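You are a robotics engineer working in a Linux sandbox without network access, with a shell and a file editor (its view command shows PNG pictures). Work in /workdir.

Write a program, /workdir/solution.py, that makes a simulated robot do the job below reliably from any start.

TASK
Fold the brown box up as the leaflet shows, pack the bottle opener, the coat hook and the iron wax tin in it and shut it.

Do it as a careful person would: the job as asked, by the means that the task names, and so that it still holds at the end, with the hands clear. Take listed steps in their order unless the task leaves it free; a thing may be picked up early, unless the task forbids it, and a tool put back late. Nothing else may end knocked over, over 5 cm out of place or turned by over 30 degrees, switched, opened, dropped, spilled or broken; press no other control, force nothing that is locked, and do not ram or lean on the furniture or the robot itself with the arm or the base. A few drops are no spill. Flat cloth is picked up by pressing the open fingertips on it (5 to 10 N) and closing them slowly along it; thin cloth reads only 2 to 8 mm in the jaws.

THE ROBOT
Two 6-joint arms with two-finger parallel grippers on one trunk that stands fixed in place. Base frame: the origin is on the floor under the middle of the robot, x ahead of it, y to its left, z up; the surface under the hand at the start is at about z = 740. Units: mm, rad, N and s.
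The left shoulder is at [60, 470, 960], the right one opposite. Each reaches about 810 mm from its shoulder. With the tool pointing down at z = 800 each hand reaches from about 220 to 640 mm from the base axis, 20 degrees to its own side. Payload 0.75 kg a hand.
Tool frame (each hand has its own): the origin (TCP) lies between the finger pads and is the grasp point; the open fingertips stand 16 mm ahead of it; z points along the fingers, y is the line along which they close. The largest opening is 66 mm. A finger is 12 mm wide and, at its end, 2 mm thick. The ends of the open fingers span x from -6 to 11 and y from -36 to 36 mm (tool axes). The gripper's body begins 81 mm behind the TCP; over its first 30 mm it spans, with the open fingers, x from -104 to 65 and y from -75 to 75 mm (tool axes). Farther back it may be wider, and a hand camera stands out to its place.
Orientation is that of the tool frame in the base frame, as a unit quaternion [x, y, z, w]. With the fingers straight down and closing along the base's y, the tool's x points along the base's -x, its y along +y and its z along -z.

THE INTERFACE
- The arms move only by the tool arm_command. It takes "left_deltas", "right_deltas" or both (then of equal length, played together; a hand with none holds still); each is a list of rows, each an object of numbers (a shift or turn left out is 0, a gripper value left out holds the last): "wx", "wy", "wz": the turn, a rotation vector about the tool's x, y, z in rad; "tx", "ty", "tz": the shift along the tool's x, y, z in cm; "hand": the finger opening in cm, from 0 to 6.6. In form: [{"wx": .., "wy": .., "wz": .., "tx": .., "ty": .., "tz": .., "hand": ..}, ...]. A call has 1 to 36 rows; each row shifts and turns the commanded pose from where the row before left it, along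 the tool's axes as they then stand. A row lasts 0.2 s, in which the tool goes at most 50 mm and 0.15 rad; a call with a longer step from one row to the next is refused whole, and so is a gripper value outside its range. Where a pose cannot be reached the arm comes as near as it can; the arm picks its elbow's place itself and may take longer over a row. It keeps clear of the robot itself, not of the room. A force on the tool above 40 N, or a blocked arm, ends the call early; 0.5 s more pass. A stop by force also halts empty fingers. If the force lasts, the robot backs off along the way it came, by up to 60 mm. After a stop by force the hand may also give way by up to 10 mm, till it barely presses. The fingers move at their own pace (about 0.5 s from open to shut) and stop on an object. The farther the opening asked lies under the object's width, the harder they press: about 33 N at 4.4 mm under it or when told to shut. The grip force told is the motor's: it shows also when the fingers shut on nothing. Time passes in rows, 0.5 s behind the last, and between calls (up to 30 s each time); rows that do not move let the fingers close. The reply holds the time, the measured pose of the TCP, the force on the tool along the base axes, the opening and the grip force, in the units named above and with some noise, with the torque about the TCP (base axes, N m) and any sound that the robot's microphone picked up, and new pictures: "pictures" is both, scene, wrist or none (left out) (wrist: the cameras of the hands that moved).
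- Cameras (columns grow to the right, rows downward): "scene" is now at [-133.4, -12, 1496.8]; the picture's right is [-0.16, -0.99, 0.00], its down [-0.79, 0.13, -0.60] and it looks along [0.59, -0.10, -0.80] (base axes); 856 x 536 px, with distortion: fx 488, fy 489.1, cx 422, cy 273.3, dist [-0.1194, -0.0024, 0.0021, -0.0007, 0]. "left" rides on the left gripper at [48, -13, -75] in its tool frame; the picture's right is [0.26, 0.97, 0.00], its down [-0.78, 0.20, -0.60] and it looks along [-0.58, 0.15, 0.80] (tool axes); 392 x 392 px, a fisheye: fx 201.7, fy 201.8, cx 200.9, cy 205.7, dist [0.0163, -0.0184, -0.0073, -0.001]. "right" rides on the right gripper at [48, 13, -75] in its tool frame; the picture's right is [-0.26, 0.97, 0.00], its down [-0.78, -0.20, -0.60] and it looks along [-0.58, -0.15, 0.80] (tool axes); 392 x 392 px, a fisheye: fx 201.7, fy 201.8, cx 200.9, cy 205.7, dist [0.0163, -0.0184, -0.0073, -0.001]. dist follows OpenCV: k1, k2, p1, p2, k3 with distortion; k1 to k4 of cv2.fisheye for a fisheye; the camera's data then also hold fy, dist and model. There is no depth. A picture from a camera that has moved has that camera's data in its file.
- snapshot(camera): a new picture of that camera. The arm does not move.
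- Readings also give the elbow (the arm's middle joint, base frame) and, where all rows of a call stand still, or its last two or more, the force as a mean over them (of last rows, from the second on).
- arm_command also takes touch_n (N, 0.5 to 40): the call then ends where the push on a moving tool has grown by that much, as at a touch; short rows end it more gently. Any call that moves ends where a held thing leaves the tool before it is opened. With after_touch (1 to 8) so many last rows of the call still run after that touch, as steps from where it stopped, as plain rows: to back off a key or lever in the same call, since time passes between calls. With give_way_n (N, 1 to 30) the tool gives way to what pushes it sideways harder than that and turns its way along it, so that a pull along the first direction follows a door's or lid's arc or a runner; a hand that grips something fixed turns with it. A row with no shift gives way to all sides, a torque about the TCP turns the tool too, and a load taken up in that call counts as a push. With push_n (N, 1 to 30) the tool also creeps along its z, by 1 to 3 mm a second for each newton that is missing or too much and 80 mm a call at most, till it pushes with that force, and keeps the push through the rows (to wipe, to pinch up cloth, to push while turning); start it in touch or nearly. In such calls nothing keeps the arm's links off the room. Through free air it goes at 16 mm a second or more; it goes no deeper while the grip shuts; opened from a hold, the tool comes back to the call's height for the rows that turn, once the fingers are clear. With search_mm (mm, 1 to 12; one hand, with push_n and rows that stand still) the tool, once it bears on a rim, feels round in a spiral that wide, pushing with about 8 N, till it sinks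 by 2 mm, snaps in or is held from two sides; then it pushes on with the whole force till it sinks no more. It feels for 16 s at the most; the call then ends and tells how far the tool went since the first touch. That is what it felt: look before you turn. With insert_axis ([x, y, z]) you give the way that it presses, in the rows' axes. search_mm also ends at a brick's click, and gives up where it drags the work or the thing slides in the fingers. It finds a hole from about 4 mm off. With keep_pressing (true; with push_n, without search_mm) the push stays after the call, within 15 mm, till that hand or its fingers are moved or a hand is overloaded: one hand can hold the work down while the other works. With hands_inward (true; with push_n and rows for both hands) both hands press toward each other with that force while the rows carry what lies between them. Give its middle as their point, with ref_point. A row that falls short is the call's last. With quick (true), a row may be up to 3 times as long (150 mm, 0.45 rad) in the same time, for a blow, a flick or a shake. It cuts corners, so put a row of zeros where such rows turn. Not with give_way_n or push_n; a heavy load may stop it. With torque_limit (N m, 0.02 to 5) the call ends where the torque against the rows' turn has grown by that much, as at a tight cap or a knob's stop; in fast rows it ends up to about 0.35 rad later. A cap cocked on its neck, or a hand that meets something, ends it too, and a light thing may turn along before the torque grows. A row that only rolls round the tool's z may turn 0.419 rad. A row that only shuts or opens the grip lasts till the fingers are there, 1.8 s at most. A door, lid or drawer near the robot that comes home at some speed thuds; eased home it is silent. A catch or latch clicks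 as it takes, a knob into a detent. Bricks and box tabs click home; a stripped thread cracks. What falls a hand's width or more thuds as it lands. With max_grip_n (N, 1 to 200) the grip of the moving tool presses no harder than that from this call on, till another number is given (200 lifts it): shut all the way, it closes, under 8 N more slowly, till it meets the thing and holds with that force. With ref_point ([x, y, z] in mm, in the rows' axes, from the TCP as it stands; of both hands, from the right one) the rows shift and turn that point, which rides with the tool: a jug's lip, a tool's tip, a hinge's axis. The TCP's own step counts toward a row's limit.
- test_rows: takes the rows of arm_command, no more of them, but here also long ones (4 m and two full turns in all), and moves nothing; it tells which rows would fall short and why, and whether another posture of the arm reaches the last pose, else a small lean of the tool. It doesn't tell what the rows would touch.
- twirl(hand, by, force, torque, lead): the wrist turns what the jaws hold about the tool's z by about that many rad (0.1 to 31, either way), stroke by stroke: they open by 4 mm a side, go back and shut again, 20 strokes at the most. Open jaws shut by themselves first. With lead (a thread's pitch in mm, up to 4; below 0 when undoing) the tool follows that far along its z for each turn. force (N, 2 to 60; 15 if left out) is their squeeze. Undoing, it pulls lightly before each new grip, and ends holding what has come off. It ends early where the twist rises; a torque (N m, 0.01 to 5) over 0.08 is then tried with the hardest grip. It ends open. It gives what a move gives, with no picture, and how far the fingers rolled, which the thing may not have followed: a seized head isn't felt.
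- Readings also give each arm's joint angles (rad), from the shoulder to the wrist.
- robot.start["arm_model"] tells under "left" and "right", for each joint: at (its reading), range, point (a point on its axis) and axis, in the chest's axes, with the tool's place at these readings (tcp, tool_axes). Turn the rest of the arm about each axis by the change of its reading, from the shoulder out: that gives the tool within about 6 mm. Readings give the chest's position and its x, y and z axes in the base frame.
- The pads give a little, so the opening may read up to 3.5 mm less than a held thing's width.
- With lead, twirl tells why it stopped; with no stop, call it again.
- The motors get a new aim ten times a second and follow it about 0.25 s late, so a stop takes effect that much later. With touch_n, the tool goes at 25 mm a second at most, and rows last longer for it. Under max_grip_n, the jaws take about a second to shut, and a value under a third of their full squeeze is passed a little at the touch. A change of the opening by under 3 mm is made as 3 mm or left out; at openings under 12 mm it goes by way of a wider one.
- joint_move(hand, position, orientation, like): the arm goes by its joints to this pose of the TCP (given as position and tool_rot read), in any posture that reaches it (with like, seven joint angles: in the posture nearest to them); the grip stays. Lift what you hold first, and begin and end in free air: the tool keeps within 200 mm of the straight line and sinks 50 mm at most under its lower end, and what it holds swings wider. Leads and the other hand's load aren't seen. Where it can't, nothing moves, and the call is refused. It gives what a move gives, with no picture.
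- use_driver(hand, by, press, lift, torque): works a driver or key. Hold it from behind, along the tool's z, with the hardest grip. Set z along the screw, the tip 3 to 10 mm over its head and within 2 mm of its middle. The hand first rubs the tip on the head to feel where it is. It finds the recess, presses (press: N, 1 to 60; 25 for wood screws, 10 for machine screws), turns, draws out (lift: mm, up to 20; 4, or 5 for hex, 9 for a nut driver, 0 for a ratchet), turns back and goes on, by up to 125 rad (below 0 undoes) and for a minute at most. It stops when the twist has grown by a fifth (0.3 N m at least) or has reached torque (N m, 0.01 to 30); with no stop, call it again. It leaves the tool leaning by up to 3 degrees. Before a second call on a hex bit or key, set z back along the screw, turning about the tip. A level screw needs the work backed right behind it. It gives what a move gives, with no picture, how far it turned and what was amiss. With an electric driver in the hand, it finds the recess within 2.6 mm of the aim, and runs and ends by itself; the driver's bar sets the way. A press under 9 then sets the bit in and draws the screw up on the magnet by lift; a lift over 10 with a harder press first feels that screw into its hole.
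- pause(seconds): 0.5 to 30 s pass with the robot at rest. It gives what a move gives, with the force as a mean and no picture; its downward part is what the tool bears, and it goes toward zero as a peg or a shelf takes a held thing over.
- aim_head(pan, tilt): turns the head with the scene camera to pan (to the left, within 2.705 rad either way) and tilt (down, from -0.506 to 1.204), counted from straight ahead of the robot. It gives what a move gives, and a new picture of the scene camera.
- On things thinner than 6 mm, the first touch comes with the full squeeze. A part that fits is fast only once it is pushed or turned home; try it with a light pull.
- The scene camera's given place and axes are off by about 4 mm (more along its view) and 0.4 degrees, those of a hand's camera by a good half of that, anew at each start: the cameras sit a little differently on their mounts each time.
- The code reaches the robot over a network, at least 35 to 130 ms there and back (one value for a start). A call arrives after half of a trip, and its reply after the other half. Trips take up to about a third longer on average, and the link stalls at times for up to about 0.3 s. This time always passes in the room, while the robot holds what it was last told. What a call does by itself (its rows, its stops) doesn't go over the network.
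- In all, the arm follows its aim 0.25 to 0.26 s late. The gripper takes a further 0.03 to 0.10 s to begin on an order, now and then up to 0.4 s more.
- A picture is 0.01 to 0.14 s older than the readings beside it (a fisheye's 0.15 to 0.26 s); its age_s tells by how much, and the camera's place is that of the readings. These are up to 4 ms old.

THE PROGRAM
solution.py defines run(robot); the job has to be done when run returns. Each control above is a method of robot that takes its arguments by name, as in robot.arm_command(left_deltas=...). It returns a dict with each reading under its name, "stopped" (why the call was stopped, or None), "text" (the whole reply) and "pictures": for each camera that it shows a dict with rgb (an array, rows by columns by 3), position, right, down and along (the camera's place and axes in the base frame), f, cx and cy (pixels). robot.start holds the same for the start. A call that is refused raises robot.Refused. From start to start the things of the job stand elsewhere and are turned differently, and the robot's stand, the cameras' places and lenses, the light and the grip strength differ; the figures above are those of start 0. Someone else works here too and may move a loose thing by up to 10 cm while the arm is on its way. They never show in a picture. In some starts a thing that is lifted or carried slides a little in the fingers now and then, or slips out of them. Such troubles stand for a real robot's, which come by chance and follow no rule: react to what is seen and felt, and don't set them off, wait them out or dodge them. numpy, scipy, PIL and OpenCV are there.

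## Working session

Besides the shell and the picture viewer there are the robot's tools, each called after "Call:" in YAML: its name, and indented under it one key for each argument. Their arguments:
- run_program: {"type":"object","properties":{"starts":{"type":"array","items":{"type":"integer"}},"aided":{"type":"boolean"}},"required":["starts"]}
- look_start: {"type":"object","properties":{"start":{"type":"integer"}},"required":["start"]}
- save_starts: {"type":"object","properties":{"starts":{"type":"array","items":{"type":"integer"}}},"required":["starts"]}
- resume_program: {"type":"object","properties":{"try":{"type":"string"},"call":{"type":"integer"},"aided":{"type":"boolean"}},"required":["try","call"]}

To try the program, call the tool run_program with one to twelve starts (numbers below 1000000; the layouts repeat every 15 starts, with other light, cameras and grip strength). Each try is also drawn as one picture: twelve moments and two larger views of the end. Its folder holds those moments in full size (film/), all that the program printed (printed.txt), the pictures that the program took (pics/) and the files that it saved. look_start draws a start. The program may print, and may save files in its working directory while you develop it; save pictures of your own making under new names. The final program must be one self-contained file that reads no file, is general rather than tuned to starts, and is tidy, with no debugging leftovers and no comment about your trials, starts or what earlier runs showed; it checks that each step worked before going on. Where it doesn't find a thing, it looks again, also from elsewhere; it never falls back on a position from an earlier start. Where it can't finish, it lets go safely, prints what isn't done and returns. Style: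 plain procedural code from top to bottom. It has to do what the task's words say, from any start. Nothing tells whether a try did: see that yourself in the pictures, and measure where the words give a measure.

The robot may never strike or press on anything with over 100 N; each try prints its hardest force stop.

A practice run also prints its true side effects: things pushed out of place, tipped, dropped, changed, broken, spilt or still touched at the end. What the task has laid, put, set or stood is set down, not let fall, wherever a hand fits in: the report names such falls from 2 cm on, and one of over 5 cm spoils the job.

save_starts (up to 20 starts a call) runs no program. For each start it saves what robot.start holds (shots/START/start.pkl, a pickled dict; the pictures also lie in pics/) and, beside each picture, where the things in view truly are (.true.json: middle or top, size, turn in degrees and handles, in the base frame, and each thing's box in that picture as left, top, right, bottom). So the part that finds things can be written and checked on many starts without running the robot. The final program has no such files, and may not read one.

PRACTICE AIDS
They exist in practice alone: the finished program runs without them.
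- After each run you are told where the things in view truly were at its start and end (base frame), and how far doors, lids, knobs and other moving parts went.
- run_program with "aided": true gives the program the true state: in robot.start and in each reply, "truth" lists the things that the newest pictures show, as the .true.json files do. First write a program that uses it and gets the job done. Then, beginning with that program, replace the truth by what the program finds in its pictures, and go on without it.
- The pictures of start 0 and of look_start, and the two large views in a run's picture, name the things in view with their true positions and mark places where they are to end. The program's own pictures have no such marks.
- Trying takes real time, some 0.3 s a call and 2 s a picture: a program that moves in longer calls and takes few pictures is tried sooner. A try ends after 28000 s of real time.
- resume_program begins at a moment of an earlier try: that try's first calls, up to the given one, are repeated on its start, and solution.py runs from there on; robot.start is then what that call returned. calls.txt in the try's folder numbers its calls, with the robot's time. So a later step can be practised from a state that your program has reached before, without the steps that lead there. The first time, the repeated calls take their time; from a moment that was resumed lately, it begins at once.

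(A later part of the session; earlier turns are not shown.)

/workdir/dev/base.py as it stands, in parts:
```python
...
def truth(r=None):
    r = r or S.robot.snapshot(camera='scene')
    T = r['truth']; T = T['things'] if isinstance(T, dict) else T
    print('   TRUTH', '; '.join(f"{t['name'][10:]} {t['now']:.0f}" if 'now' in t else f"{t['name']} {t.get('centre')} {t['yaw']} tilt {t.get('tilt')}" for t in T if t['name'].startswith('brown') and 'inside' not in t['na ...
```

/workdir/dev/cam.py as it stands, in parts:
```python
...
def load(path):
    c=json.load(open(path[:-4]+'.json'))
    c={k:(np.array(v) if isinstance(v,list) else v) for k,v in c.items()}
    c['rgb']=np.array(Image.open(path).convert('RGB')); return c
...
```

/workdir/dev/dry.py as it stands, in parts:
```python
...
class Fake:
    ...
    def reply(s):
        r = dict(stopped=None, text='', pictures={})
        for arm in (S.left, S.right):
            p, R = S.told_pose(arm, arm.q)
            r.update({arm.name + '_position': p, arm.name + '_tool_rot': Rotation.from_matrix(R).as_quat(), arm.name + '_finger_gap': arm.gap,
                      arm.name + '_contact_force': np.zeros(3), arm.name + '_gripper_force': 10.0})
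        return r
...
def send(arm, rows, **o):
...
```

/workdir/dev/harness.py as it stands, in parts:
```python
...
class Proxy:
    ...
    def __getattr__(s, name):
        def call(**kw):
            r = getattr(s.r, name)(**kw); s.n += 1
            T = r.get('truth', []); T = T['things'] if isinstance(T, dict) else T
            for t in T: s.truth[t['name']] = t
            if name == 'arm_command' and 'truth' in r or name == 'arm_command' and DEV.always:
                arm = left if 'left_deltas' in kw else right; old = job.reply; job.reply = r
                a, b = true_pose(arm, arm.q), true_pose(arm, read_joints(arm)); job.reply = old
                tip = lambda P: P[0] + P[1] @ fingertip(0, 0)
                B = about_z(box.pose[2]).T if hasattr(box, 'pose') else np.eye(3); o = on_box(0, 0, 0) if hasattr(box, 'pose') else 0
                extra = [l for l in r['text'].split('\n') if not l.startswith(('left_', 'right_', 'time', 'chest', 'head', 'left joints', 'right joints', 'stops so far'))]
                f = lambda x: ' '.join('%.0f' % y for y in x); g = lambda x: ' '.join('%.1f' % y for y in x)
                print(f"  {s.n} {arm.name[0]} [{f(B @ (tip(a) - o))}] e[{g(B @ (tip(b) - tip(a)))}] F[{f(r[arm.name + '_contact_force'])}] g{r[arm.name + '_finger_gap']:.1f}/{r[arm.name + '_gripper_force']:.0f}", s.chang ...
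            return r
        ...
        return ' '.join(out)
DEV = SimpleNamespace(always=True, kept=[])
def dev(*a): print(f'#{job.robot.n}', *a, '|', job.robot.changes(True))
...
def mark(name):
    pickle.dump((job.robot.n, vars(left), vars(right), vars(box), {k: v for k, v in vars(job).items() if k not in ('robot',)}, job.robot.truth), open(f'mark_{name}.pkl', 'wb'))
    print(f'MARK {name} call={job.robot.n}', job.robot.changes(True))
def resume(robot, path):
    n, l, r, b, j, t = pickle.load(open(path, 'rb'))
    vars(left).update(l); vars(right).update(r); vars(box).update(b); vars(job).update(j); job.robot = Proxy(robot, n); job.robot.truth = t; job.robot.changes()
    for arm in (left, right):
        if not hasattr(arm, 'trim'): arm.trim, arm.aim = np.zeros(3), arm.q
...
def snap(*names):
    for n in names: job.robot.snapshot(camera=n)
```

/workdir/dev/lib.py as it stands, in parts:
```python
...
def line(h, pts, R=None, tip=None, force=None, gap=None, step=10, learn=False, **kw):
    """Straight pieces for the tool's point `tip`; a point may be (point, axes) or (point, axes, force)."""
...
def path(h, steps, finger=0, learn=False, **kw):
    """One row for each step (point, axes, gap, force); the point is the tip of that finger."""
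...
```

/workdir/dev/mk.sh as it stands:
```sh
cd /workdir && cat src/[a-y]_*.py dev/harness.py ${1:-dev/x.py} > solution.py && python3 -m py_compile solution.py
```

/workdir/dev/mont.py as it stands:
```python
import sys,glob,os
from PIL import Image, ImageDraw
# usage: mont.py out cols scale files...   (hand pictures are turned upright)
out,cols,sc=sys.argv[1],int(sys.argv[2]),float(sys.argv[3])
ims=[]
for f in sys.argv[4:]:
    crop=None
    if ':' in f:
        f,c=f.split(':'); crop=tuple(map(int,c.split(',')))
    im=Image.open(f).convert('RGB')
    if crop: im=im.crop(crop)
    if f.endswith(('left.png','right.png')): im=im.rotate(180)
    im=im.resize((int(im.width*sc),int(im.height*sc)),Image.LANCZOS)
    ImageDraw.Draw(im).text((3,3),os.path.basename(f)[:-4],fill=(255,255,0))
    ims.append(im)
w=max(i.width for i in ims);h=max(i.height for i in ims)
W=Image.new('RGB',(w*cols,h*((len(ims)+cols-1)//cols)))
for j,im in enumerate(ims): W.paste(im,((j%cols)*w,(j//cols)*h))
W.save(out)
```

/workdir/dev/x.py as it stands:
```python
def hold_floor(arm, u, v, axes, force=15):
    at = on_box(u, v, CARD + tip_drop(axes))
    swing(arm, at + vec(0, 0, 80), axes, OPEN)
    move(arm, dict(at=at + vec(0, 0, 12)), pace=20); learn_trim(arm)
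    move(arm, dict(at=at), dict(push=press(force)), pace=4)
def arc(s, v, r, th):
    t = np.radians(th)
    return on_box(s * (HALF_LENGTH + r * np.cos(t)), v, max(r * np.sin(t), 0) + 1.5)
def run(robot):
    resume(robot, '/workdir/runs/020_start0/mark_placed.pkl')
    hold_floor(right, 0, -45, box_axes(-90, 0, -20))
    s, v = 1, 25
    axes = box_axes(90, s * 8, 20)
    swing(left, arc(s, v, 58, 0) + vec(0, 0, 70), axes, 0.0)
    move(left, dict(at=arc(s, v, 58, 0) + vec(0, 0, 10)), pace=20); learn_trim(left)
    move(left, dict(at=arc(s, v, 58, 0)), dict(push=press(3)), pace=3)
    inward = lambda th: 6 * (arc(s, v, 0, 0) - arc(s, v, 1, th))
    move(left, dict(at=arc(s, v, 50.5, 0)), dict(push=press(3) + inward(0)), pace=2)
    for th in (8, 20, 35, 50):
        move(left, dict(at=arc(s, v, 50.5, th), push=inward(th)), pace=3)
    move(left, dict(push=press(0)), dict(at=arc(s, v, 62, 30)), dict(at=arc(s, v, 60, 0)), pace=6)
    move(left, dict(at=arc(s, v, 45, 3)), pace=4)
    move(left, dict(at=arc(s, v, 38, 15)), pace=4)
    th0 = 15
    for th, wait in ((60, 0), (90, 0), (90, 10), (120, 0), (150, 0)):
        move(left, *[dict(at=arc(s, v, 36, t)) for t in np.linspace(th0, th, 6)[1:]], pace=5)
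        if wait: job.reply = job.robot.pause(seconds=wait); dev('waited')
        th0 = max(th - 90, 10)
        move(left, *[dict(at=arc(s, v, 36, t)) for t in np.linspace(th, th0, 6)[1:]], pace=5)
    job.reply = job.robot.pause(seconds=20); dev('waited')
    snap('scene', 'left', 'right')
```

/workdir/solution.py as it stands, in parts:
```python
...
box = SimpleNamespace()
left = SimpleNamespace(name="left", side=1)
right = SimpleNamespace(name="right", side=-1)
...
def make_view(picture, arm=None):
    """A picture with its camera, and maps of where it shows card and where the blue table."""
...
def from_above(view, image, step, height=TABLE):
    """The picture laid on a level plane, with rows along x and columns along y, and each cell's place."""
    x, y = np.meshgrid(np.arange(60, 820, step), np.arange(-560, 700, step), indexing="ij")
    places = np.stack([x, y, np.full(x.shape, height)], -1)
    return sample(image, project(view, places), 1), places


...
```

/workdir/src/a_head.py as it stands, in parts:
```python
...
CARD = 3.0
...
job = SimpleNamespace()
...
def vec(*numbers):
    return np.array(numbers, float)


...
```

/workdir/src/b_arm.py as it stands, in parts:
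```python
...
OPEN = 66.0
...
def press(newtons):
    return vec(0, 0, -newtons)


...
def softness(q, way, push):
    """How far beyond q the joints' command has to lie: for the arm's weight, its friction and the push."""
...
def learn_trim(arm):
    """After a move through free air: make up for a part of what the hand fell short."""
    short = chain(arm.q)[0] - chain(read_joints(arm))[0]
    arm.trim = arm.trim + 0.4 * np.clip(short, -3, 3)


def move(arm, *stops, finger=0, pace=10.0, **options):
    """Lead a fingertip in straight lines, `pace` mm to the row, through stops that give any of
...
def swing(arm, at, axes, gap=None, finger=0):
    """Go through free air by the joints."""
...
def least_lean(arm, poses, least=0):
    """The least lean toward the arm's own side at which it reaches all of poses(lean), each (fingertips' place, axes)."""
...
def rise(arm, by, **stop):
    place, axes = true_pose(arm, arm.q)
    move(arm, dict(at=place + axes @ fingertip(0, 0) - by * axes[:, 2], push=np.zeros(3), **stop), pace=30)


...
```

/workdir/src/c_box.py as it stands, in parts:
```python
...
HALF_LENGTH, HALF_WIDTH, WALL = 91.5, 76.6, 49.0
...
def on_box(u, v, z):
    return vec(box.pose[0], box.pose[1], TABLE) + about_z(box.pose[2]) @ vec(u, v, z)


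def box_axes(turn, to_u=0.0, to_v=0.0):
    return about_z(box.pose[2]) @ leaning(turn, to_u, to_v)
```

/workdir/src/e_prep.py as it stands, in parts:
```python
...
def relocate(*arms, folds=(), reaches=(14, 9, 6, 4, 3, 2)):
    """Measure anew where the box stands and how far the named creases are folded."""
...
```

```bash
cd /workdir && python3 - <<'EOF'
p='/workdir/dev/x.py'; s=open(p).read()
a=s.index("def run(")
s=s[:a]+'''def pinch(arm, s, v, rolls):
    at = on_box(s * (HALF_LENGTH - 11), v, CARD)
    rolled = lambda roll, lean: box_axes(-90, -s * roll, lean)
    lean = least_lean(arm, lambda lean: [(at + rolled(roll, lean) @ vec(0, s * 33, 0), rolled(roll, lean)) for roll in (-3, 45)])
    at[2] += 5.5 * np.sin(np.radians(abs(lean))); dev('lean', lean)
    swing(arm, at + vec(0, 0, 80), rolled(-3, lean), OPEN, -s)
    move(arm, dict(at=at + vec(0, 0, 8)), finger=-s, pace=20); learn_trim(arm)
    for roll in rolls:
        move(arm, dict(at=at, axes=rolled(-3, lean)), dict(push=press(20)), finger=-s, pace=4)
        send(arm, [dict(hand=4.0), {}, {}], max_grip_n=8)
        move(arm, dict(axes=rolled(roll, lean)), finger=-s, pace=6)
        send(arm, [dict(hand=6.6), {}])
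    move(arm, dict(push=press(0), axes=rolled(0, lean)), finger=-s)
    rise(arm, 80)
def run(robot):
    resume(robot, '/workdir/runs/020_start0/mark_placed.pkl')
    s, v = 1, 25
    pinch(left, s, v, (22, 35)); relocate(left, folds=['far'])
    axes = box_axes(90, s * 8, 20)
    swing(left, arc(s, v, 58, 0) + vec(0, 0, 70), axes, 0.0)
    hold_floor(right, 0, -45, box_axes(-90, 0, -20))
    move(left, dict(at=arc(s, v, 58, 0) + vec(0, 0, 10)), pace=20); learn_trim(left)
    move(left, dict(at=arc(s, v, 58, 0) + vec(0, 0, 1.5)), dict(at=arc(s, v, 45, 3)), pace=4)
    move(left, dict(at=arc(s, v, 38, 15)), pace=4)
    th0 = 15
    for th, wait in ((40, 0), (60, 0), (90, 0), (90, 10), (120, 0), (150, 0)):
        move(left, *[dict(at=arc(s, v, 36, t)) for t in np.linspace(th0, th, 6)[1:]], pace=5)
        if wait: job.reply = job.robot.pause(seconds=wait); dev('waited')
        th0 = max(th - 100, 10)
        move(left, *[dict(at=arc(s, v, 36, t)) for t in np.linspace(th, th0, 6)[1:]], pace=5)
    job.reply = job.robot.pause(seconds=20); dev('waited')
    snap('scene', 'left', 'right')
'''
open(p,'w').write(s)
EOF
sh dev/mk.sh && python3 dev/dry.py
```

```text
dry ok 31 calls
```

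Call:
resume_program:
  try: "020_start0"
  call: 92
  aided: true

```text
start 0: the program ran to its end; ended at 245 s after 39 calls; force stops 0; side effects: gift box is still touched; picture: runs/025_start0/film.png
truly, at the start (base frame, mm): brown box middle [433.0, 10.0, 741.0], turned -1.0 degrees; bottle opener middle [263.0, -197.0, 748.0], turned 95.0 degrees; brown box inside top [433.0, 11.0, 743.0], turned -1.0 degrees; coat hook middle [492.0, -203.0, 749.0], turned 150.0 degrees; iron wax tin middle [345.0, -226.0, 749.0], turned 75.0 degrees; brown box left side middle [317.0, 11.0, 741.0], turned to 0.0 degrees (shut 90.0, open 0.0); brown box left front ear middle [316.0, -92.0, 741.0], turned to -0.0 degrees (shut 90.0, open 0.0); brown box left back ear middle [318.0, 111.0, 741.0], turned to 0.0 degrees (shut 90.0, open 0.0); brown box front wall middle [432.0, -92.0, 741.0], turned to -0.0 degrees (shut 90.0, open 0.0); brown box back wall middle [434.0, 111.0, 741.0], turned to -0.0 degrees (shut 90.0, open 0.0); brown box wall top middle [431.0, -120.0, 741.0], turned to -0.0 degrees (shut 90.0, open 0.0); brown box inner wall middle [431.0, -147.0, 741.0], turned to -0.0 degrees (shut 90.0, open 0.0); brown box right side middle [549.0, 8.0, 741.0], turned to 0.0 degrees (shut 90.0, open 0.0); brown box left lid wing middle [329.0, 211.0, 741.0], turned to 0.0 degrees (shut 90.0, open 0.0); brown box right front ear middle [548.0, -94.0, 741.0], turned to -0.0 degrees (shut 90.0, open 0.0); brown box lid middle [435.0, 207.0, 741.0], turned to 0.0 degrees (shut 90.0, open 0.0)
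truly, at the end (base frame, mm): brown box middle [378.0, 96.0, 741.0], turned 7.0 degrees; bottle opener middle [263.0, -197.0, 748.0], turned 95.0 degrees; brown box inside top [378.0, 98.0, 743.0], turned 7.0 degrees; coat hook middle [492.0, -203.0, 749.0], turned 150.0 degrees; iron wax tin middle [345.0, -226.0, 749.0], turned 75.0 degrees; brown box right side middle [481.0, 109.0, 763.0], turned to 61.3 degrees (shut 90.0, open 0.0); brown box front wall middle [390.0, -4.0, 742.0], turned to 0.2 degrees (shut 90.0, open 0.0); brown box wall top middle [393.0, -32.0, 742.0], turned to -0.0 degrees (shut 90.0, open 0.0); brown box right back ear middle [469.0, 209.0, 763.0], turned to 0.1 degrees (shut 90.0, open 0.0); brown box inner wall middle [397.0, -59.0, 742.0], turned to -0.0 degrees (shut 90.0, open 0.0); brown box right front ear middle [493.0, 7.0, 763.0], turned to 0.0 degrees (shut 90.0, open 0.0); brown box left front ear middle [275.0, -19.0, 742.0], turned to 0.0 degrees (shut 90.0, open 0.0); brown box left side middle [263.0, 83.0, 742.0], turned to 0.3 degrees (shut 90.0, open 0.0); brown box back wall middle [366.0, 197.0, 741.0], turned to 0.0 degrees (shut 90.0, open 0.0); brown box right lid wing middle [459.0, 308.0, 742.0], turned to 0.0 degrees (shut 90.0, open 0.0); brown box left back ear middle [251.0, 183.0, 742.0], turned to 0.2 degrees (shut 90.0, open 0.0)
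truly, parts that move: brown box left side turns from 90 (shut) to 0 (open) degrees: 0 at the start, 0 to 0.4 on the way, 0.3 at the end; brown box left front ear turns from 90 (shut) to 0 (open) degrees: -0 at the start, -0 to -0 on the way, 0 at the end; brown box left back ear turns from 90 (shut) to 0 (open) degrees: 0 at the start, 0 to 0.2 on the way, 0.2 at the end; brown box front wall turns from 90 (shut) to 0 (open) degrees: -0 at the start, -0 to 0.3 on the way, 0.2 at the end; brown box back wall turns from 90 (shut) to 0 (open) degrees: -0 at the start, -0 to 0.1 on the way, 0 at the end; brown box wall top turns from 90 (shut) to 0 (open) degrees: -0 at the start, -0 to -0 on the way, -0 at the end; brown box inner wall turns from 90 (shut) to 0 (open) degrees: -0 at the start, -0 to -0 on the way, -0 at the end; brown box right side turns from 90 (shut) to 0 (open) degrees: 0 at the start, 0 to 121.8 on the way, 61.3 at the end
#92 lean 0 | box=384,101,1/-1/0
  93 l [113 25 81] e[-2.3 1.2 -0.2] F[-8 6 1] g66.1/0 
  94 l [113 25 9] e[-0.7 -0.1 1.4] F[2 -1 2] g66.1/0 
  95 l [113 25 1] e[1.1 -1.0 -0.0] F[-6 2 22] g65.0/0 box=384,101,0/-1/0
  96 l [113 25 1] e[1.6 -1.0 -0.0] F[-1 -1 20] g61.9/5 box=386,101,0/-1/0
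  97 l [111 25 15] e[-4.2 2.6 -2.3] F[8 -5 13] g57.4/8 box=383,100,0/2/0 far=27.0
  98 l [111 25 15] e[-3.4 3.0 -0.9] F[8 -5 12] g64.7/0 box=381,100,0/2/0 far=7.4
  99 l [113 25 1] e[-2.2 1.1 0.1] F[-14 8 25] g64.4/0 
  100 l [113 25 1] e[1.7 1.1 -0.1] F[-4 2 23] g56.3/6 box=388,99,0/2/0
  101 l [108 25 22] e[-3.0 4.6 -4.1] F[7 -5 12] g51.0/6 box=384,97,0/5/0 far=47.2
  102 l [108 25 22] e[-0.8 4.9 -0.6] F[7 -3 14] g64.1/0 box=380,97,0/5/0 far=19.4
  103 l [113 25 3] e[0.7 0.6 -0.1] F[-8 5 1] g66.1/0 box=382,96,0/5/0
  104 l [113 25 83] e[0.8 0.5 0.0] F[0 0 -3] g66.1/0 
#107 seen 416 [384.2  93.9   4.9] {'far': np.float64(17.9)} | box=382,96,0/5/0 far=19.4
  108 l [149 25 72] e[-0.3 0.7 -1.8] F[-3 2 1] g0.0/26 
  109 r [-0 -45 85] e[-0.5 -0.1 0.7] F[-5 -8 0] g66.1/0 
  110 r [0 -45 17] e[-0.7 1.2 1.3] F[-0 2 2] g66.1/0 
  111 r [-0 -45 5] e[-0.1 -1.4 -1.0] F[-1 2 18] g66.1/0 
  112 l [149 25 11] e[-0.1 0.9 0.1] F[-4 2 2] g0.0/26 
  113 l [136 25 4] e[6.0 -0.8 4.8] F[11 -6 -4] g0.0/26 box=381,95,0/5/0 far=23.8
  114 l [128 25 11] e[9.0 1.7 4.7] F[12 -4 -2] g0.0/25 box=380,96,0/5/0 far=33.7
  115 l [119 25 25] e[8.9 4.8 1.1] F[11 -4 -4] g0.0/26 box=379,97,0/6/0 far=46.5
  116 l [127 25 8] e[10.4 4.9 4.3] F[-4 5 4] g0.0/26 far=25.9
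  117 l [109 25 33] e[9.1 5.5 1.1] F[12 -4 -5] g0.0/26 box=378,97,0/7/0 far=58.8
  118 l [127 25 8] e[10.4 5.8 3.2] F[-5 4 3] g0.0/26 far=23.9
  119 l [91 25 37] e[9.6 4.9 3.3] F[10 -3 -2] g0.0/26 far=80.8
  120 l [127 25 8] e[10.0 5.7 4.0] F[-4 5 4] g0.0/25 far=24.6
  121 l [91 25 38] e[10.5 4.6 3.3] F[12 -3 -2] g0.0/26 far=79.7
#122 waited | box=378,97,0/7/0 far=81.5
  123 l [127 25 8] e[9.1 4.7 5.3] F[-4 4 4] g0.0/26 far=26.4
  124 l [73 25 33] e[12.9 2.8 8.8] F[8 0 2] g0.0/26 far=98.2
  125 l [125 25 14] e[7.8 3.5 4.7] F[-5 4 4] g0.0/26 far=34.9
  126 l [60 25 20] e[13.9 1.7 9.8] F[7 -2 2] g0.0/26 far=121.8
  127 l [115 25 29] e[3.5 1.9 1.8] F[-6 2 2] g0.0/26 far=61.4
#128 waited | box=378,96,0/7/0 far=61.3
```

```bash
cd /workdir && python3 - <<'EOF'
p='/workdir/dev/x.py'; s=open(p).read()
a=s.index("    s, v = 1, 25\n")
s=s[:a]+'''    s, v = 1, 25
    DEV.quiet = True
    pinch(left, s, v, (22, 35)); relocate(left, folds=['far'])
    axes = box_axes(90, s * 8, 20)
    swing(left, arc(s, v, 58, 0) + vec(0, 0, 70), axes, 0.0)
    hold_floor(right, 0, -45, box_axes(-90, 0, -20), 25)
    DEV.quiet = False; mark('held')
    now = lambda: job.robot.truth['brown box right side']['now'] if not hasattr(DEV, 'dry') else 30
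    for th, wait in ((70, 0), (100, 0), (100, 15), (130, 0), (160, 0), (190, 0)):
        th0 = max(now() - 30, 1)
        move(left, dict(at=arc(s, v, 64, th0 + 25)), dict(at=arc(s, v, 60, th0)), dict(at=arc(s, v, 42, th0)), *[dict(at=arc(s, v, 38, min(t, 179)) + vec(0, 0, min(179 - t, 0))) for t in np.linspace(th0, th, 9)[1:]], pace=6)
        if wait: job.reply = job.robot.pause(seconds=wait); dev('waited')
        back = max(th - 25, 45)
        move(left, dict(at=arc(s, v, 45, back)), dict(at=arc(s, v, 68, back - 15)), dict(at=arc(s, v, 70, 70)), pace=6)
    job.reply = job.robot.pause(seconds=20); dev('waited')
    snap('scene', 'left', 'right')
'''
open(p,'w').write(s)
p='/workdir/dev/harness.py'; s=open(p).read()
s=s.replace("if name == 'arm_command' and 'truth' in r or name == 'arm_command' and DEV.always:","if name == 'arm_command' and DEV.always and not DEV.quiet:").replace("DEV = SimpleNamespace(always=True,","DEV = SimpleNamespace(quiet=False, always=True,")
open(p,'w').write(s)
EOF
sh dev/mk.sh && python3 dev/dry.py
```

```text
left run:685 eye~other.eye=30
dry ok 28 calls
```

Call:
resume_program:
  try: "020_start0"
  call: 92
  aided: true

```text
start 0: the program ran to its end; ended at 269 s after 36 calls; force stops 0; side effects: gift box is still touched; picture: runs/026_start0/film.png
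truly, at the start (base frame, mm): brown box middle [433.0, 10.0, 741.0], turned -1.0 degrees; bottle opener middle [263.0, -197.0, 748.0], turned 95.0 degrees; brown box inside top [433.0, 11.0, 743.0], turned -1.0 degrees; coat hook middle [492.0, -203.0, 749.0], turned 150.0 degrees; iron wax tin middle [345.0, -226.0, 749.0], turned 75.0 degrees; brown box left side middle [317.0, 11.0, 741.0], turned to 0.0 degrees (shut 90.0, open 0.0); brown box left front ear middle [316.0, -92.0, 741.0], turned to -0.0 degrees (shut 90.0, open 0.0); brown box left back ear middle [318.0, 111.0, 741.0], turned to 0.0 degrees (shut 90.0, open 0.0); brown box front wall middle [432.0, -92.0, 741.0], turned to -0.0 degrees (shut 90.0, open 0.0); brown box back wall middle [434.0, 111.0, 741.0], turned to -0.0 degrees (shut 90.0, open 0.0); brown box wall top middle [431.0, -120.0, 741.0], turned to -0.0 degrees (shut 90.0, open 0.0); brown box inner wall middle [431.0, -147.0, 741.0], turned to -0.0 degrees (shut 90.0, open 0.0); brown box right side middle [549.0, 8.0, 741.0], turned to 0.0 degrees (shut 90.0, open 0.0); brown box left lid wing middle [329.0, 211.0, 741.0], turned to 0.0 degrees (shut 90.0, open 0.0); brown box right front ear middle [548.0, -94.0, 741.0], turned to -0.0 degrees (shut 90.0, open 0.0); brown box lid middle [435.0, 207.0, 741.0], turned to 0.0 degrees (shut 90.0, open 0.0)
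truly, at the end (base frame, mm): brown box middle [376.0, 95.0, 741.0], turned 7.0 degrees; bottle opener middle [263.0, -197.0, 748.0], turned 95.0 degrees; brown box inside top [376.0, 96.0, 743.0], turned 7.0 degrees; coat hook middle [492.0, -203.0, 749.0], turned 150.0 degrees; iron wax tin middle [345.0, -226.0, 749.0], turned 75.0 degrees; brown box front wall middle [388.0, -6.0, 742.0], turned to 0.2 degrees (shut 90.0, open 0.0); brown box right side middle [472.0, 106.0, 766.0], turned to 79.0 degrees (shut 90.0, open 0.0); brown box wall top middle [391.0, -34.0, 742.0], turned to -0.0 degrees (shut 90.0, open 0.0); brown box right back ear middle [461.0, 206.0, 765.0], turned to -2.4 degrees (shut 90.0, open 0.0); brown box inner wall middle [394.0, -61.0, 742.0], turned to -0.0 degrees (shut 90.0, open 0.0); brown box right front ear middle [484.0, 4.0, 765.0], turned to -2.4 degrees (shut 90.0, open 0.0); brown box left front ear middle [272.0, -20.0, 742.0], turned to 0.3 degrees (shut 90.0, open 0.0); brown box left side middle [261.0, 81.0, 742.0], turned to 0.3 degrees (shut 90.0, open 0.0); brown box back wall middle [364.0, 195.0, 741.0], turned to 0.0 degrees (shut 90.0, open 0.0); brown box right lid wing middle [458.0, 306.0, 742.0], turned to 0.1 degrees (shut 90.0, open 0.0); brown box left back ear middle [249.0, 182.0, 742.0], turned to 0.2 degrees (shut 90.0, open 0.0)
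truly, parts that move: brown box left side turns from 90 (shut) to 0 (open) degrees: 0 at the start, 0 to 0.4 on the way, 0.3 at the end; brown box left front ear turns from 90 (shut) to 0 (open) degrees: -0 at the start, -0 to 0.3 on the way, 0.3 at the end; brown box left back ear turns from 90 (shut) to 0 (open) degrees: 0 at the start, 0 to 0.2 on the way, 0.2 at the end; brown box front wall turns from 90 (shut) to 0 (open) degrees: -0 at the start, -0 to 0.5 on the way, 0.2 at the end; brown box back wall turns from 90 (shut) to 0 (open) degrees: -0 at the start, -0 to 0.1 on the way, 0 at the end; brown box wall top turns from 90 (shut) to 0 (open) degrees: -0 at the start, -0 to -0 on the way, -0 at the end; brown box inner wall turns from 90 (shut) to 0 (open) degrees: -0 at the start, -0 to -0 on the way, -0 at the end; brown box right side turns from 90 (shut) to 0 (open) degrees: 0 at the start, 0 to 142.2 on the way, 79 at the end
#92 lean 0 | box=384,101,1/-1/0
#107 seen 418 [382.8  93.5   4.6] {'far': np.float64(17.5)} | box=380,95,1/4/0 far=18.5
MARK held call=111 box=380,95,0/4/0 far=18.5
  112 l [104 25 37] e[9.8 3.4 1.8] F[10 -4 -4] g0.0/26 box=379,95,0/5/0 far=67.9
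  113 l [115 25 67] e[1.2 0.1 1.0] F[8 -4 -2] g0.0/26 far=31.7
  114 l [85 25 39] e[8.6 3.5 2.2] F[10 -3 -2] g0.0/26 far=93.7
  115 l [115 25 67] e[1.7 0.1 0.6] F[8 -4 -2] g0.0/26 far=46.1
  116 l [85 25 39] e[6.1 1.5 1.4] F[8 -4 -4] g0.0/25 far=96.4
#117 waited | box=378,94,0/5/0 far=96.7
  118 l [115 25 67] e[0.6 0.3 0.2] F[8 -4 -2] g0.0/26 far=56.2
  119 l [67 25 31] e[9.9 1.5 6.9] F[8 -4 0] g0.0/26 far=114.3
  120 l [115 25 67] e[0.1 1.2 -0.6] F[-8 3 2] g0.0/26 far=60.9
  121 l [56 25 14] e[14.0 0.9 11.3] F[4 1 10] g0.0/26 fbe=-1.9 ffe=-2.0 far=135.7
  122 l [115 25 67] e[0.6 0.5 -0.3] F[-8 4 0] g0.0/26 far=70.4
  123 l [54 25 -9] e[21.1 -4.6 26.3] F[-1 6 21] g0.0/26 fbe=-16.1 ffe=-16.2 far=142.2
  124 l [115 25 67] e[0.8 0.5 -1.6] F[-9 3 1] g0.0/26 box=376,95,0/7/0 fbe=-2.4 ffe=-2.4 far=79.0
#125 waited | box=376,95,0/7/0 fbe=-2.4 ffe=-2.4 far=79.0
```

```bash
cd /workdir && python3 - <<'EOF'
p='/workdir/dev/x.py'; s=open(p).read()
a=s.index("def run(")
s=s[:a]+'''def run(robot):
    resume(robot, '/workdir/runs/026_start0/mark_held.pkl')
    s, v = 1, 25
    now = lambda: job.robot.truth['brown box right side']['now'] if not hasattr(DEV, 'dry') else 30
    for th, wait in ((92, 5), (92, 10), (92, 30), (92, 60), (92, 120), (150, 5), (150, 30), (150, 90)):
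        th0 = max(now() - 30, 1)
        move(left, dict(at=arc(s, v, 64, th0 + 25)), dict(at=arc(s, v, 60, th0)), dict(at=arc(s, v, 42, th0)), *[dict(at=arc(s, v, 38, min(t, 179)) + vec(0, 0, min(179 - t, 0))) for t in np.linspace(th0, th, 9)[1:]], pace=12)
        while wait > 0: job.reply = job.robot.pause(seconds=min(wait, 30)); wait -= 30
        dev('waited', job.reply['time'])
        back = max(th - 25, 45)
        move(left, dict(at=arc(s, v, 45, back)), dict(at=arc(s, v, 68, back - 15)), dict(at=arc(s, v, 70, 70)), pace=12)
    job.reply = job.robot.pause(seconds=30); dev('waited')
    snap('scene', 'left', 'right')
'''
open(p,'w').write(s)
EOF
sh dev/mk.sh && python3 dev/dry.py
```

```text
Traceback (most recent call last):
  File "/workdir/dev/dry.py", line 88, in <module>
    try: S.run(FAKE); print('dry ok', FAKE.n, 'calls')
         ~~~~~^^^^^^
  File "solution.py", line 678, in run
    dev('waited', job.reply['time'])
                  ~~~~~~~~~^^^^^^^^
KeyError: 'time'
```

Call:
resume_program:
  try: "026_start0"
  call: 111
  aided: true

```text
start 0: the program ran to its end; ended at 607 s after 34 calls; force stops 0; side effects: gift box is still touched; picture: runs/027_start0/film.png
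truly, at the start (base frame, mm): brown box middle [433.0, 10.0, 741.0], turned -1.0 degrees; bottle opener middle [263.0, -197.0, 748.0], turned 95.0 degrees; brown box inside top [433.0, 11.0, 743.0], turned -1.0 degrees; coat hook middle [492.0, -203.0, 749.0], turned 150.0 degrees; iron wax tin middle [345.0, -226.0, 749.0], turned 75.0 degrees; brown box left side middle [317.0, 11.0, 741.0], turned to 0.0 degrees (shut 90.0, open 0.0); brown box left front ear middle [316.0, -92.0, 741.0], turned to -0.0 degrees (shut 90.0, open 0.0); brown box left back ear middle [318.0, 111.0, 741.0], turned to 0.0 degrees (shut 90.0, open 0.0); brown box front wall middle [432.0, -92.0, 741.0], turned to -0.0 degrees (shut 90.0, open 0.0); brown box back wall middle [434.0, 111.0, 741.0], turned to -0.0 degrees (shut 90.0, open 0.0); brown box wall top middle [431.0, -120.0, 741.0], turned to -0.0 degrees (shut 90.0, open 0.0); brown box inner wall middle [431.0, -147.0, 741.0], turned to -0.0 degrees (shut 90.0, open 0.0); brown box right side middle [549.0, 8.0, 741.0], turned to 0.0 degrees (shut 90.0, open 0.0); brown box left lid wing middle [329.0, 211.0, 741.0], turned to 0.0 degrees (shut 90.0, open 0.0); brown box right front ear middle [548.0, -94.0, 741.0], turned to -0.0 degrees (shut 90.0, open 0.0); brown box lid middle [435.0, 207.0, 741.0], turned to 0.0 degrees (shut 90.0, open 0.0)
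truly, at the end (base frame, mm): brown box middle [377.0, 92.0, 741.0], turned 6.0 degrees; bottle opener middle [263.0, -197.0, 748.0], turned 95.0 degrees; brown box inside top [377.0, 94.0, 743.0], turned 6.0 degrees; coat hook middle [492.0, -203.0, 749.0], turned 150.0 degrees; iron wax tin middle [345.0, -226.0, 749.0], turned 75.0 degrees; brown box front wall middle [387.0, -8.0, 742.0], turned to 0.1 degrees (shut 90.0, open 0.0); brown box right side middle [472.0, 102.0, 766.0], turned to 82.2 degrees (shut 90.0, open 0.0); brown box wall top middle [390.0, -36.0, 742.0], turned to -0.0 degrees (shut 90.0, open 0.0); brown box right back ear middle [462.0, 202.0, 766.0], turned to -0.8 degrees (shut 90.0, open 0.0); brown box inner wall middle [393.0, -63.0, 742.0], turned to -0.0 degrees (shut 90.0, open 0.0); brown box right front ear middle [482.0, 0.0, 766.0], turned to -0.7 degrees (shut 90.0, open 0.0); brown box left front ear middle [272.0, -21.0, 742.0], turned to 0.2 degrees (shut 90.0, open 0.0); brown box left side middle [262.0, 81.0, 742.0], turned to 0.3 degrees (shut 90.0, open 0.0); brown box back wall middle [367.0, 193.0, 741.0], turned to 0.0 degrees (shut 90.0, open 0.0); brown box right lid wing middle [462.0, 302.0, 742.0], turned to 0.0 degrees (shut 90.0, open 0.0); brown box left back ear middle [252.0, 181.0, 742.0], turned to 0.1 degrees (shut 90.0, open 0.0)
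truly, parts that move: brown box left side turns from 90 (shut) to 0 (open) degrees: 0 at the start, 0 to 0.4 on the way, 0.3 at the end; brown box left front ear turns from 90 (shut) to 0 (open) degrees: -0 at the start, -0 to 0.3 on the way, 0.2 at the end; brown box left back ear turns from 90 (shut) to 0 (open) degrees: 0 at the start, 0 to 0.2 on the way, 0.1 at the end; brown box front wall turns from 90 (shut) to 0 (open) degrees: -0 at the start, -0 to 0.5 on the way, 0.1 at the end; brown box back wall turns from 90 (shut) to 0 (open) degrees: -0 at the start, -0 to 0.1 on the way, 0 at the end; brown box wall top turns from 90 (shut) to 0 (open) degrees: -0 at the start, -0 to -0 on the way, -0 at the end; brown box inner wall turns from 90 (shut) to 0 (open) degrees: -0 at the start, -0 to -0 on the way, -0 at the end; brown box right side turns from 90 (shut) to 0 (open) degrees: 0 at the start, 0 to 138 on the way, 82.2 at the end
  112 l [90 25 39] e[9.0 3.9 3.2] F[10 -4 -2] g0.0/26 box=379,95,0/5/0 far=86.9
#113 waited 178.8 | box=379,95,0/5/0 far=87.8
  114 l [115 25 67] e[-0.0 -1.6 2.0] F[6 -4 -2] g0.0/26 far=49.3
  115 l [90 25 39] e[5.7 1.7 2.5] F[9 -4 -3] g0.0/26 far=90.6
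#116 waited 195.6 | box=379,95,0/5/0 far=90.9
  117 l [115 25 67] e[0.8 -1.4 2.3] F[9 -4 -3] g0.0/26 box=379,94,0/5/0 far=52.6
  118 l [90 25 39] e[5.8 1.1 2.1] F[10 -5 -4] g0.0/26 far=90.1
#119 waited 232.1 | box=378,94,0/5/0 far=89.9
  120 l [115 25 67] e[1.3 -1.3 1.7] F[8 -4 -2] g0.0/26 far=52.6
  121 l [90 25 39] e[5.5 1.1 2.4] F[9 -5 -3] g0.0/26 far=89.3
#123 waited 299.2 | box=378,93,0/5/0 far=88.2
  124 l [115 25 67] e[0.9 -1.3 1.6] F[8 -4 -2] g0.0/26 far=52.6
  125 l [90 25 39] e[4.7 1.0 2.8] F[10 -6 -3] g0.0/26 far=89.1
#129 waited 427.7 | box=377,93,0/6/0 far=87.3
  130 l [115 25 67] e[1.1 -0.6 2.0] F[8 -4 -2] g0.0/26 far=52.6
  131 l [59 25 20] e[9.6 2.0 7.1] F[3 1 6] g0.0/26 far=133.5
#132 waited 439.2 | box=377,93,0/6/0 fbe=-2.7 ffe=-2.7 far=135.8
  133 l [115 25 67] e[1.1 1.9 1.1] F[-8 5 1] g0.0/26 fbe=-1.2 ffe=-1.1 far=78.5
  134 l [59 25 20] e[8.4 1.2 7.1] F[1 0 6] g0.0/26 far=135.1
#135 waited 475.7 | box=377,93,0/6/0 fbe=-6.2 ffe=-6.2 far=137.6
  136 l [115 25 67] e[0.9 1.1 1.5] F[-8 4 1] g0.0/26 fbe=-0.9 ffe=-0.9 far=81.9
  137 l [59 25 20] e[7.9 0.7 7.4] F[1 2 8] g0.0/26 far=135.4
#140 waited 573.5 | box=377,92,0/6/0 fbe=-7.1 ffe=-7.1 far=138.0
  141 l [115 25 67] e[1.1 3.2 1.6] F[-6 4 1] g0.0/26 fbe=-0.8 ffe=-0.8 far=82.2
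#142 waited | box=377,92,0/6/0 fbe=-0.8 far=82.2
```

```bash
cd /workdir
python3 - <<'EOF'
import json,glob,cv2,numpy as np
t=json.load(open(glob.glob('/workdir/shots/7/pics/*scene.true.json')[0]))
T=t['things'] if isinstance(t,dict) else t
print([x['name'] for x in T])
print([x for x in T if x['name'] in('coat hook','brown box lid')])
EOF
python3 dev/mont.py /tmp/m.png 3 0.8 $(for i in 7 5 1 14 2 8; do echo shots/$i/pics/000_scene.png:60,20,660,440; done)
```

```text
['brown box', 'bottle opener', 'brown box inside', 'coat hook', 'iron wax tin', 'brown box inner wall', 'brown box wall top', 'brown box left side', 'brown box front wall', 'brown box left front ear', 'brown box back wall', 'brown box right front ear', 'brown box left back ear', 'brown box right side', 'brown box right back ear', 'brown box lid']
[{'name': 'coat hook', 'centre': [462.0, -233.0, 749.0], 'size': [107.0, 50.0, 18.0], 'yaw': 172.0, 'tilt': 0, 'foot_top_z': [740.0, 758.0], 'box': [620, 296, 651, 350]}, {'name': 'brown box lid', 'centre': [317.0, 306.0, 741.0], 'moves': 'turns', 'axis': [1.0, 0.03, 0.0], 'pivot': [319.0, 235.0, 741.0], 'now': 0.0, 'shut_open': [90.0, 0.0], 'box': [274, 282, 381, 376]}]
```

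View /tmp/m.png

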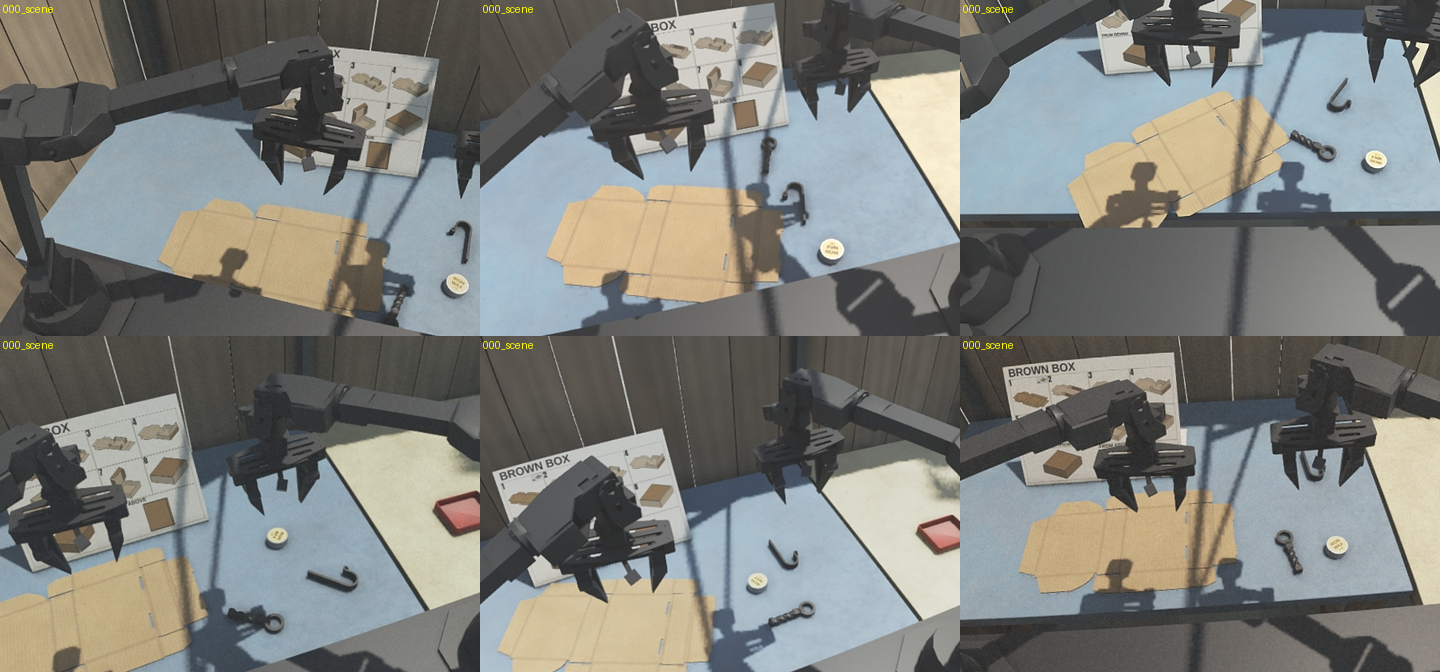

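```bash
cd /workdir && cat > dev/off.py <<'EOF'
"""Offline helpers: S = the program as a module."""
import types, pickle, numpy as np, cv2, glob, json
S = types.ModuleType('S'); exec(compile(open('/workdir/solution.py').read(), 'solution.py', 'exec'), S.__dict__)
S.job.scene_error = np.zeros(6); S.box.folds = np.zeros(len(S.PANELS))
for a in (S.left, S.right): a.error = np.zeros(len(S.ERROR_SPREAD))
def start_view(i, cam='scene'):
    st = pickle.load(open(f'/workdir/shots/{i}/start.pkl', 'rb')); S.job.reply = st
    return S.make_view(st['pictures'][cam], getattr(S, cam) if cam != 'scene' else None)
def truth(i):
    t = json.load(open(glob.glob(f'/workdir/shots/{i}/pics/*scene.true.json')[0])); T = t['things'] if isinstance(t, dict) else t
    return {x['name']: x for x in T}
def fat(v):
    """A kept view made whole again."""
    pic = dict(rgb=v.rgb, position=v.place, right=v.axes[:, 0], down=v.axes[:, 1], along=v.axes[:, 2], f=v.focal[0], fy=v.focal[1], cx=v.middle[0], cy=v.middle[1], dist=v.lens)
    blur = cv2.GaussianBlur; cv2.GaussianBlur = lambda x, *a: x
    try: w = S.make_view(pic)
    finally: cv2.GaussianBlur = blur
    w.arm, w.q = getattr(S, v.arm) if v.arm else None, v.q
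    return w
def kept(path):
    k = pickle.load(open(path, 'rb')); S.left.error, S.right.error, S.job.scene_error = k['left'].copy(), k['right'].copy(), k['scene'].copy()
    def go(x):
        if hasattr(x, 'lens'): return fat(x)
        return [go(y) for y in x] if isinstance(x, (list, tuple)) else x
    return go(k['data']), k['truth']
EOF
cat > /tmp/a.py <<'EOF'
import sys; sys.path.insert(0,'/workdir/dev')
from off import *
tiles=[]
for i in range(15):
    v=start_view(i)
    im=np.dstack([S.from_above(v,v.rgb[...,c],3.0)[0] for c in (2,1,0)]).astype(np.uint8)
    im=im[::-1,::-1].copy()  # x up, y left
    H,W=im.shape[:2]
    for x in (200,300,400,500,600,700):
        r=H-1-int((x-60)/3); cv2.line(im,(0,r),(W,r),(0,0,255) if x in(200,600) else (90,90,90),1)
    for y in (-200,0,200,400):
        c=W-1-int((y+560)/3); cv2.line(im,(c,0),(c,H),(0,0,255) if y==0 else (90,90,90),1)
    im=im[25:-22,50:-35].copy(); cv2.putText(im,str(i),(3,16),0,0.6,(0,255,255),2); tiles.append(im)
tiles.append(tiles[0]*0)
cv2.imwrite('/tmp/m.png',np.vstack([np.hstack(tiles[4*r:4*r+4]) for r in range(4)]))
EOF
python3 /tmp/a.py
```

```text
(no output)
```

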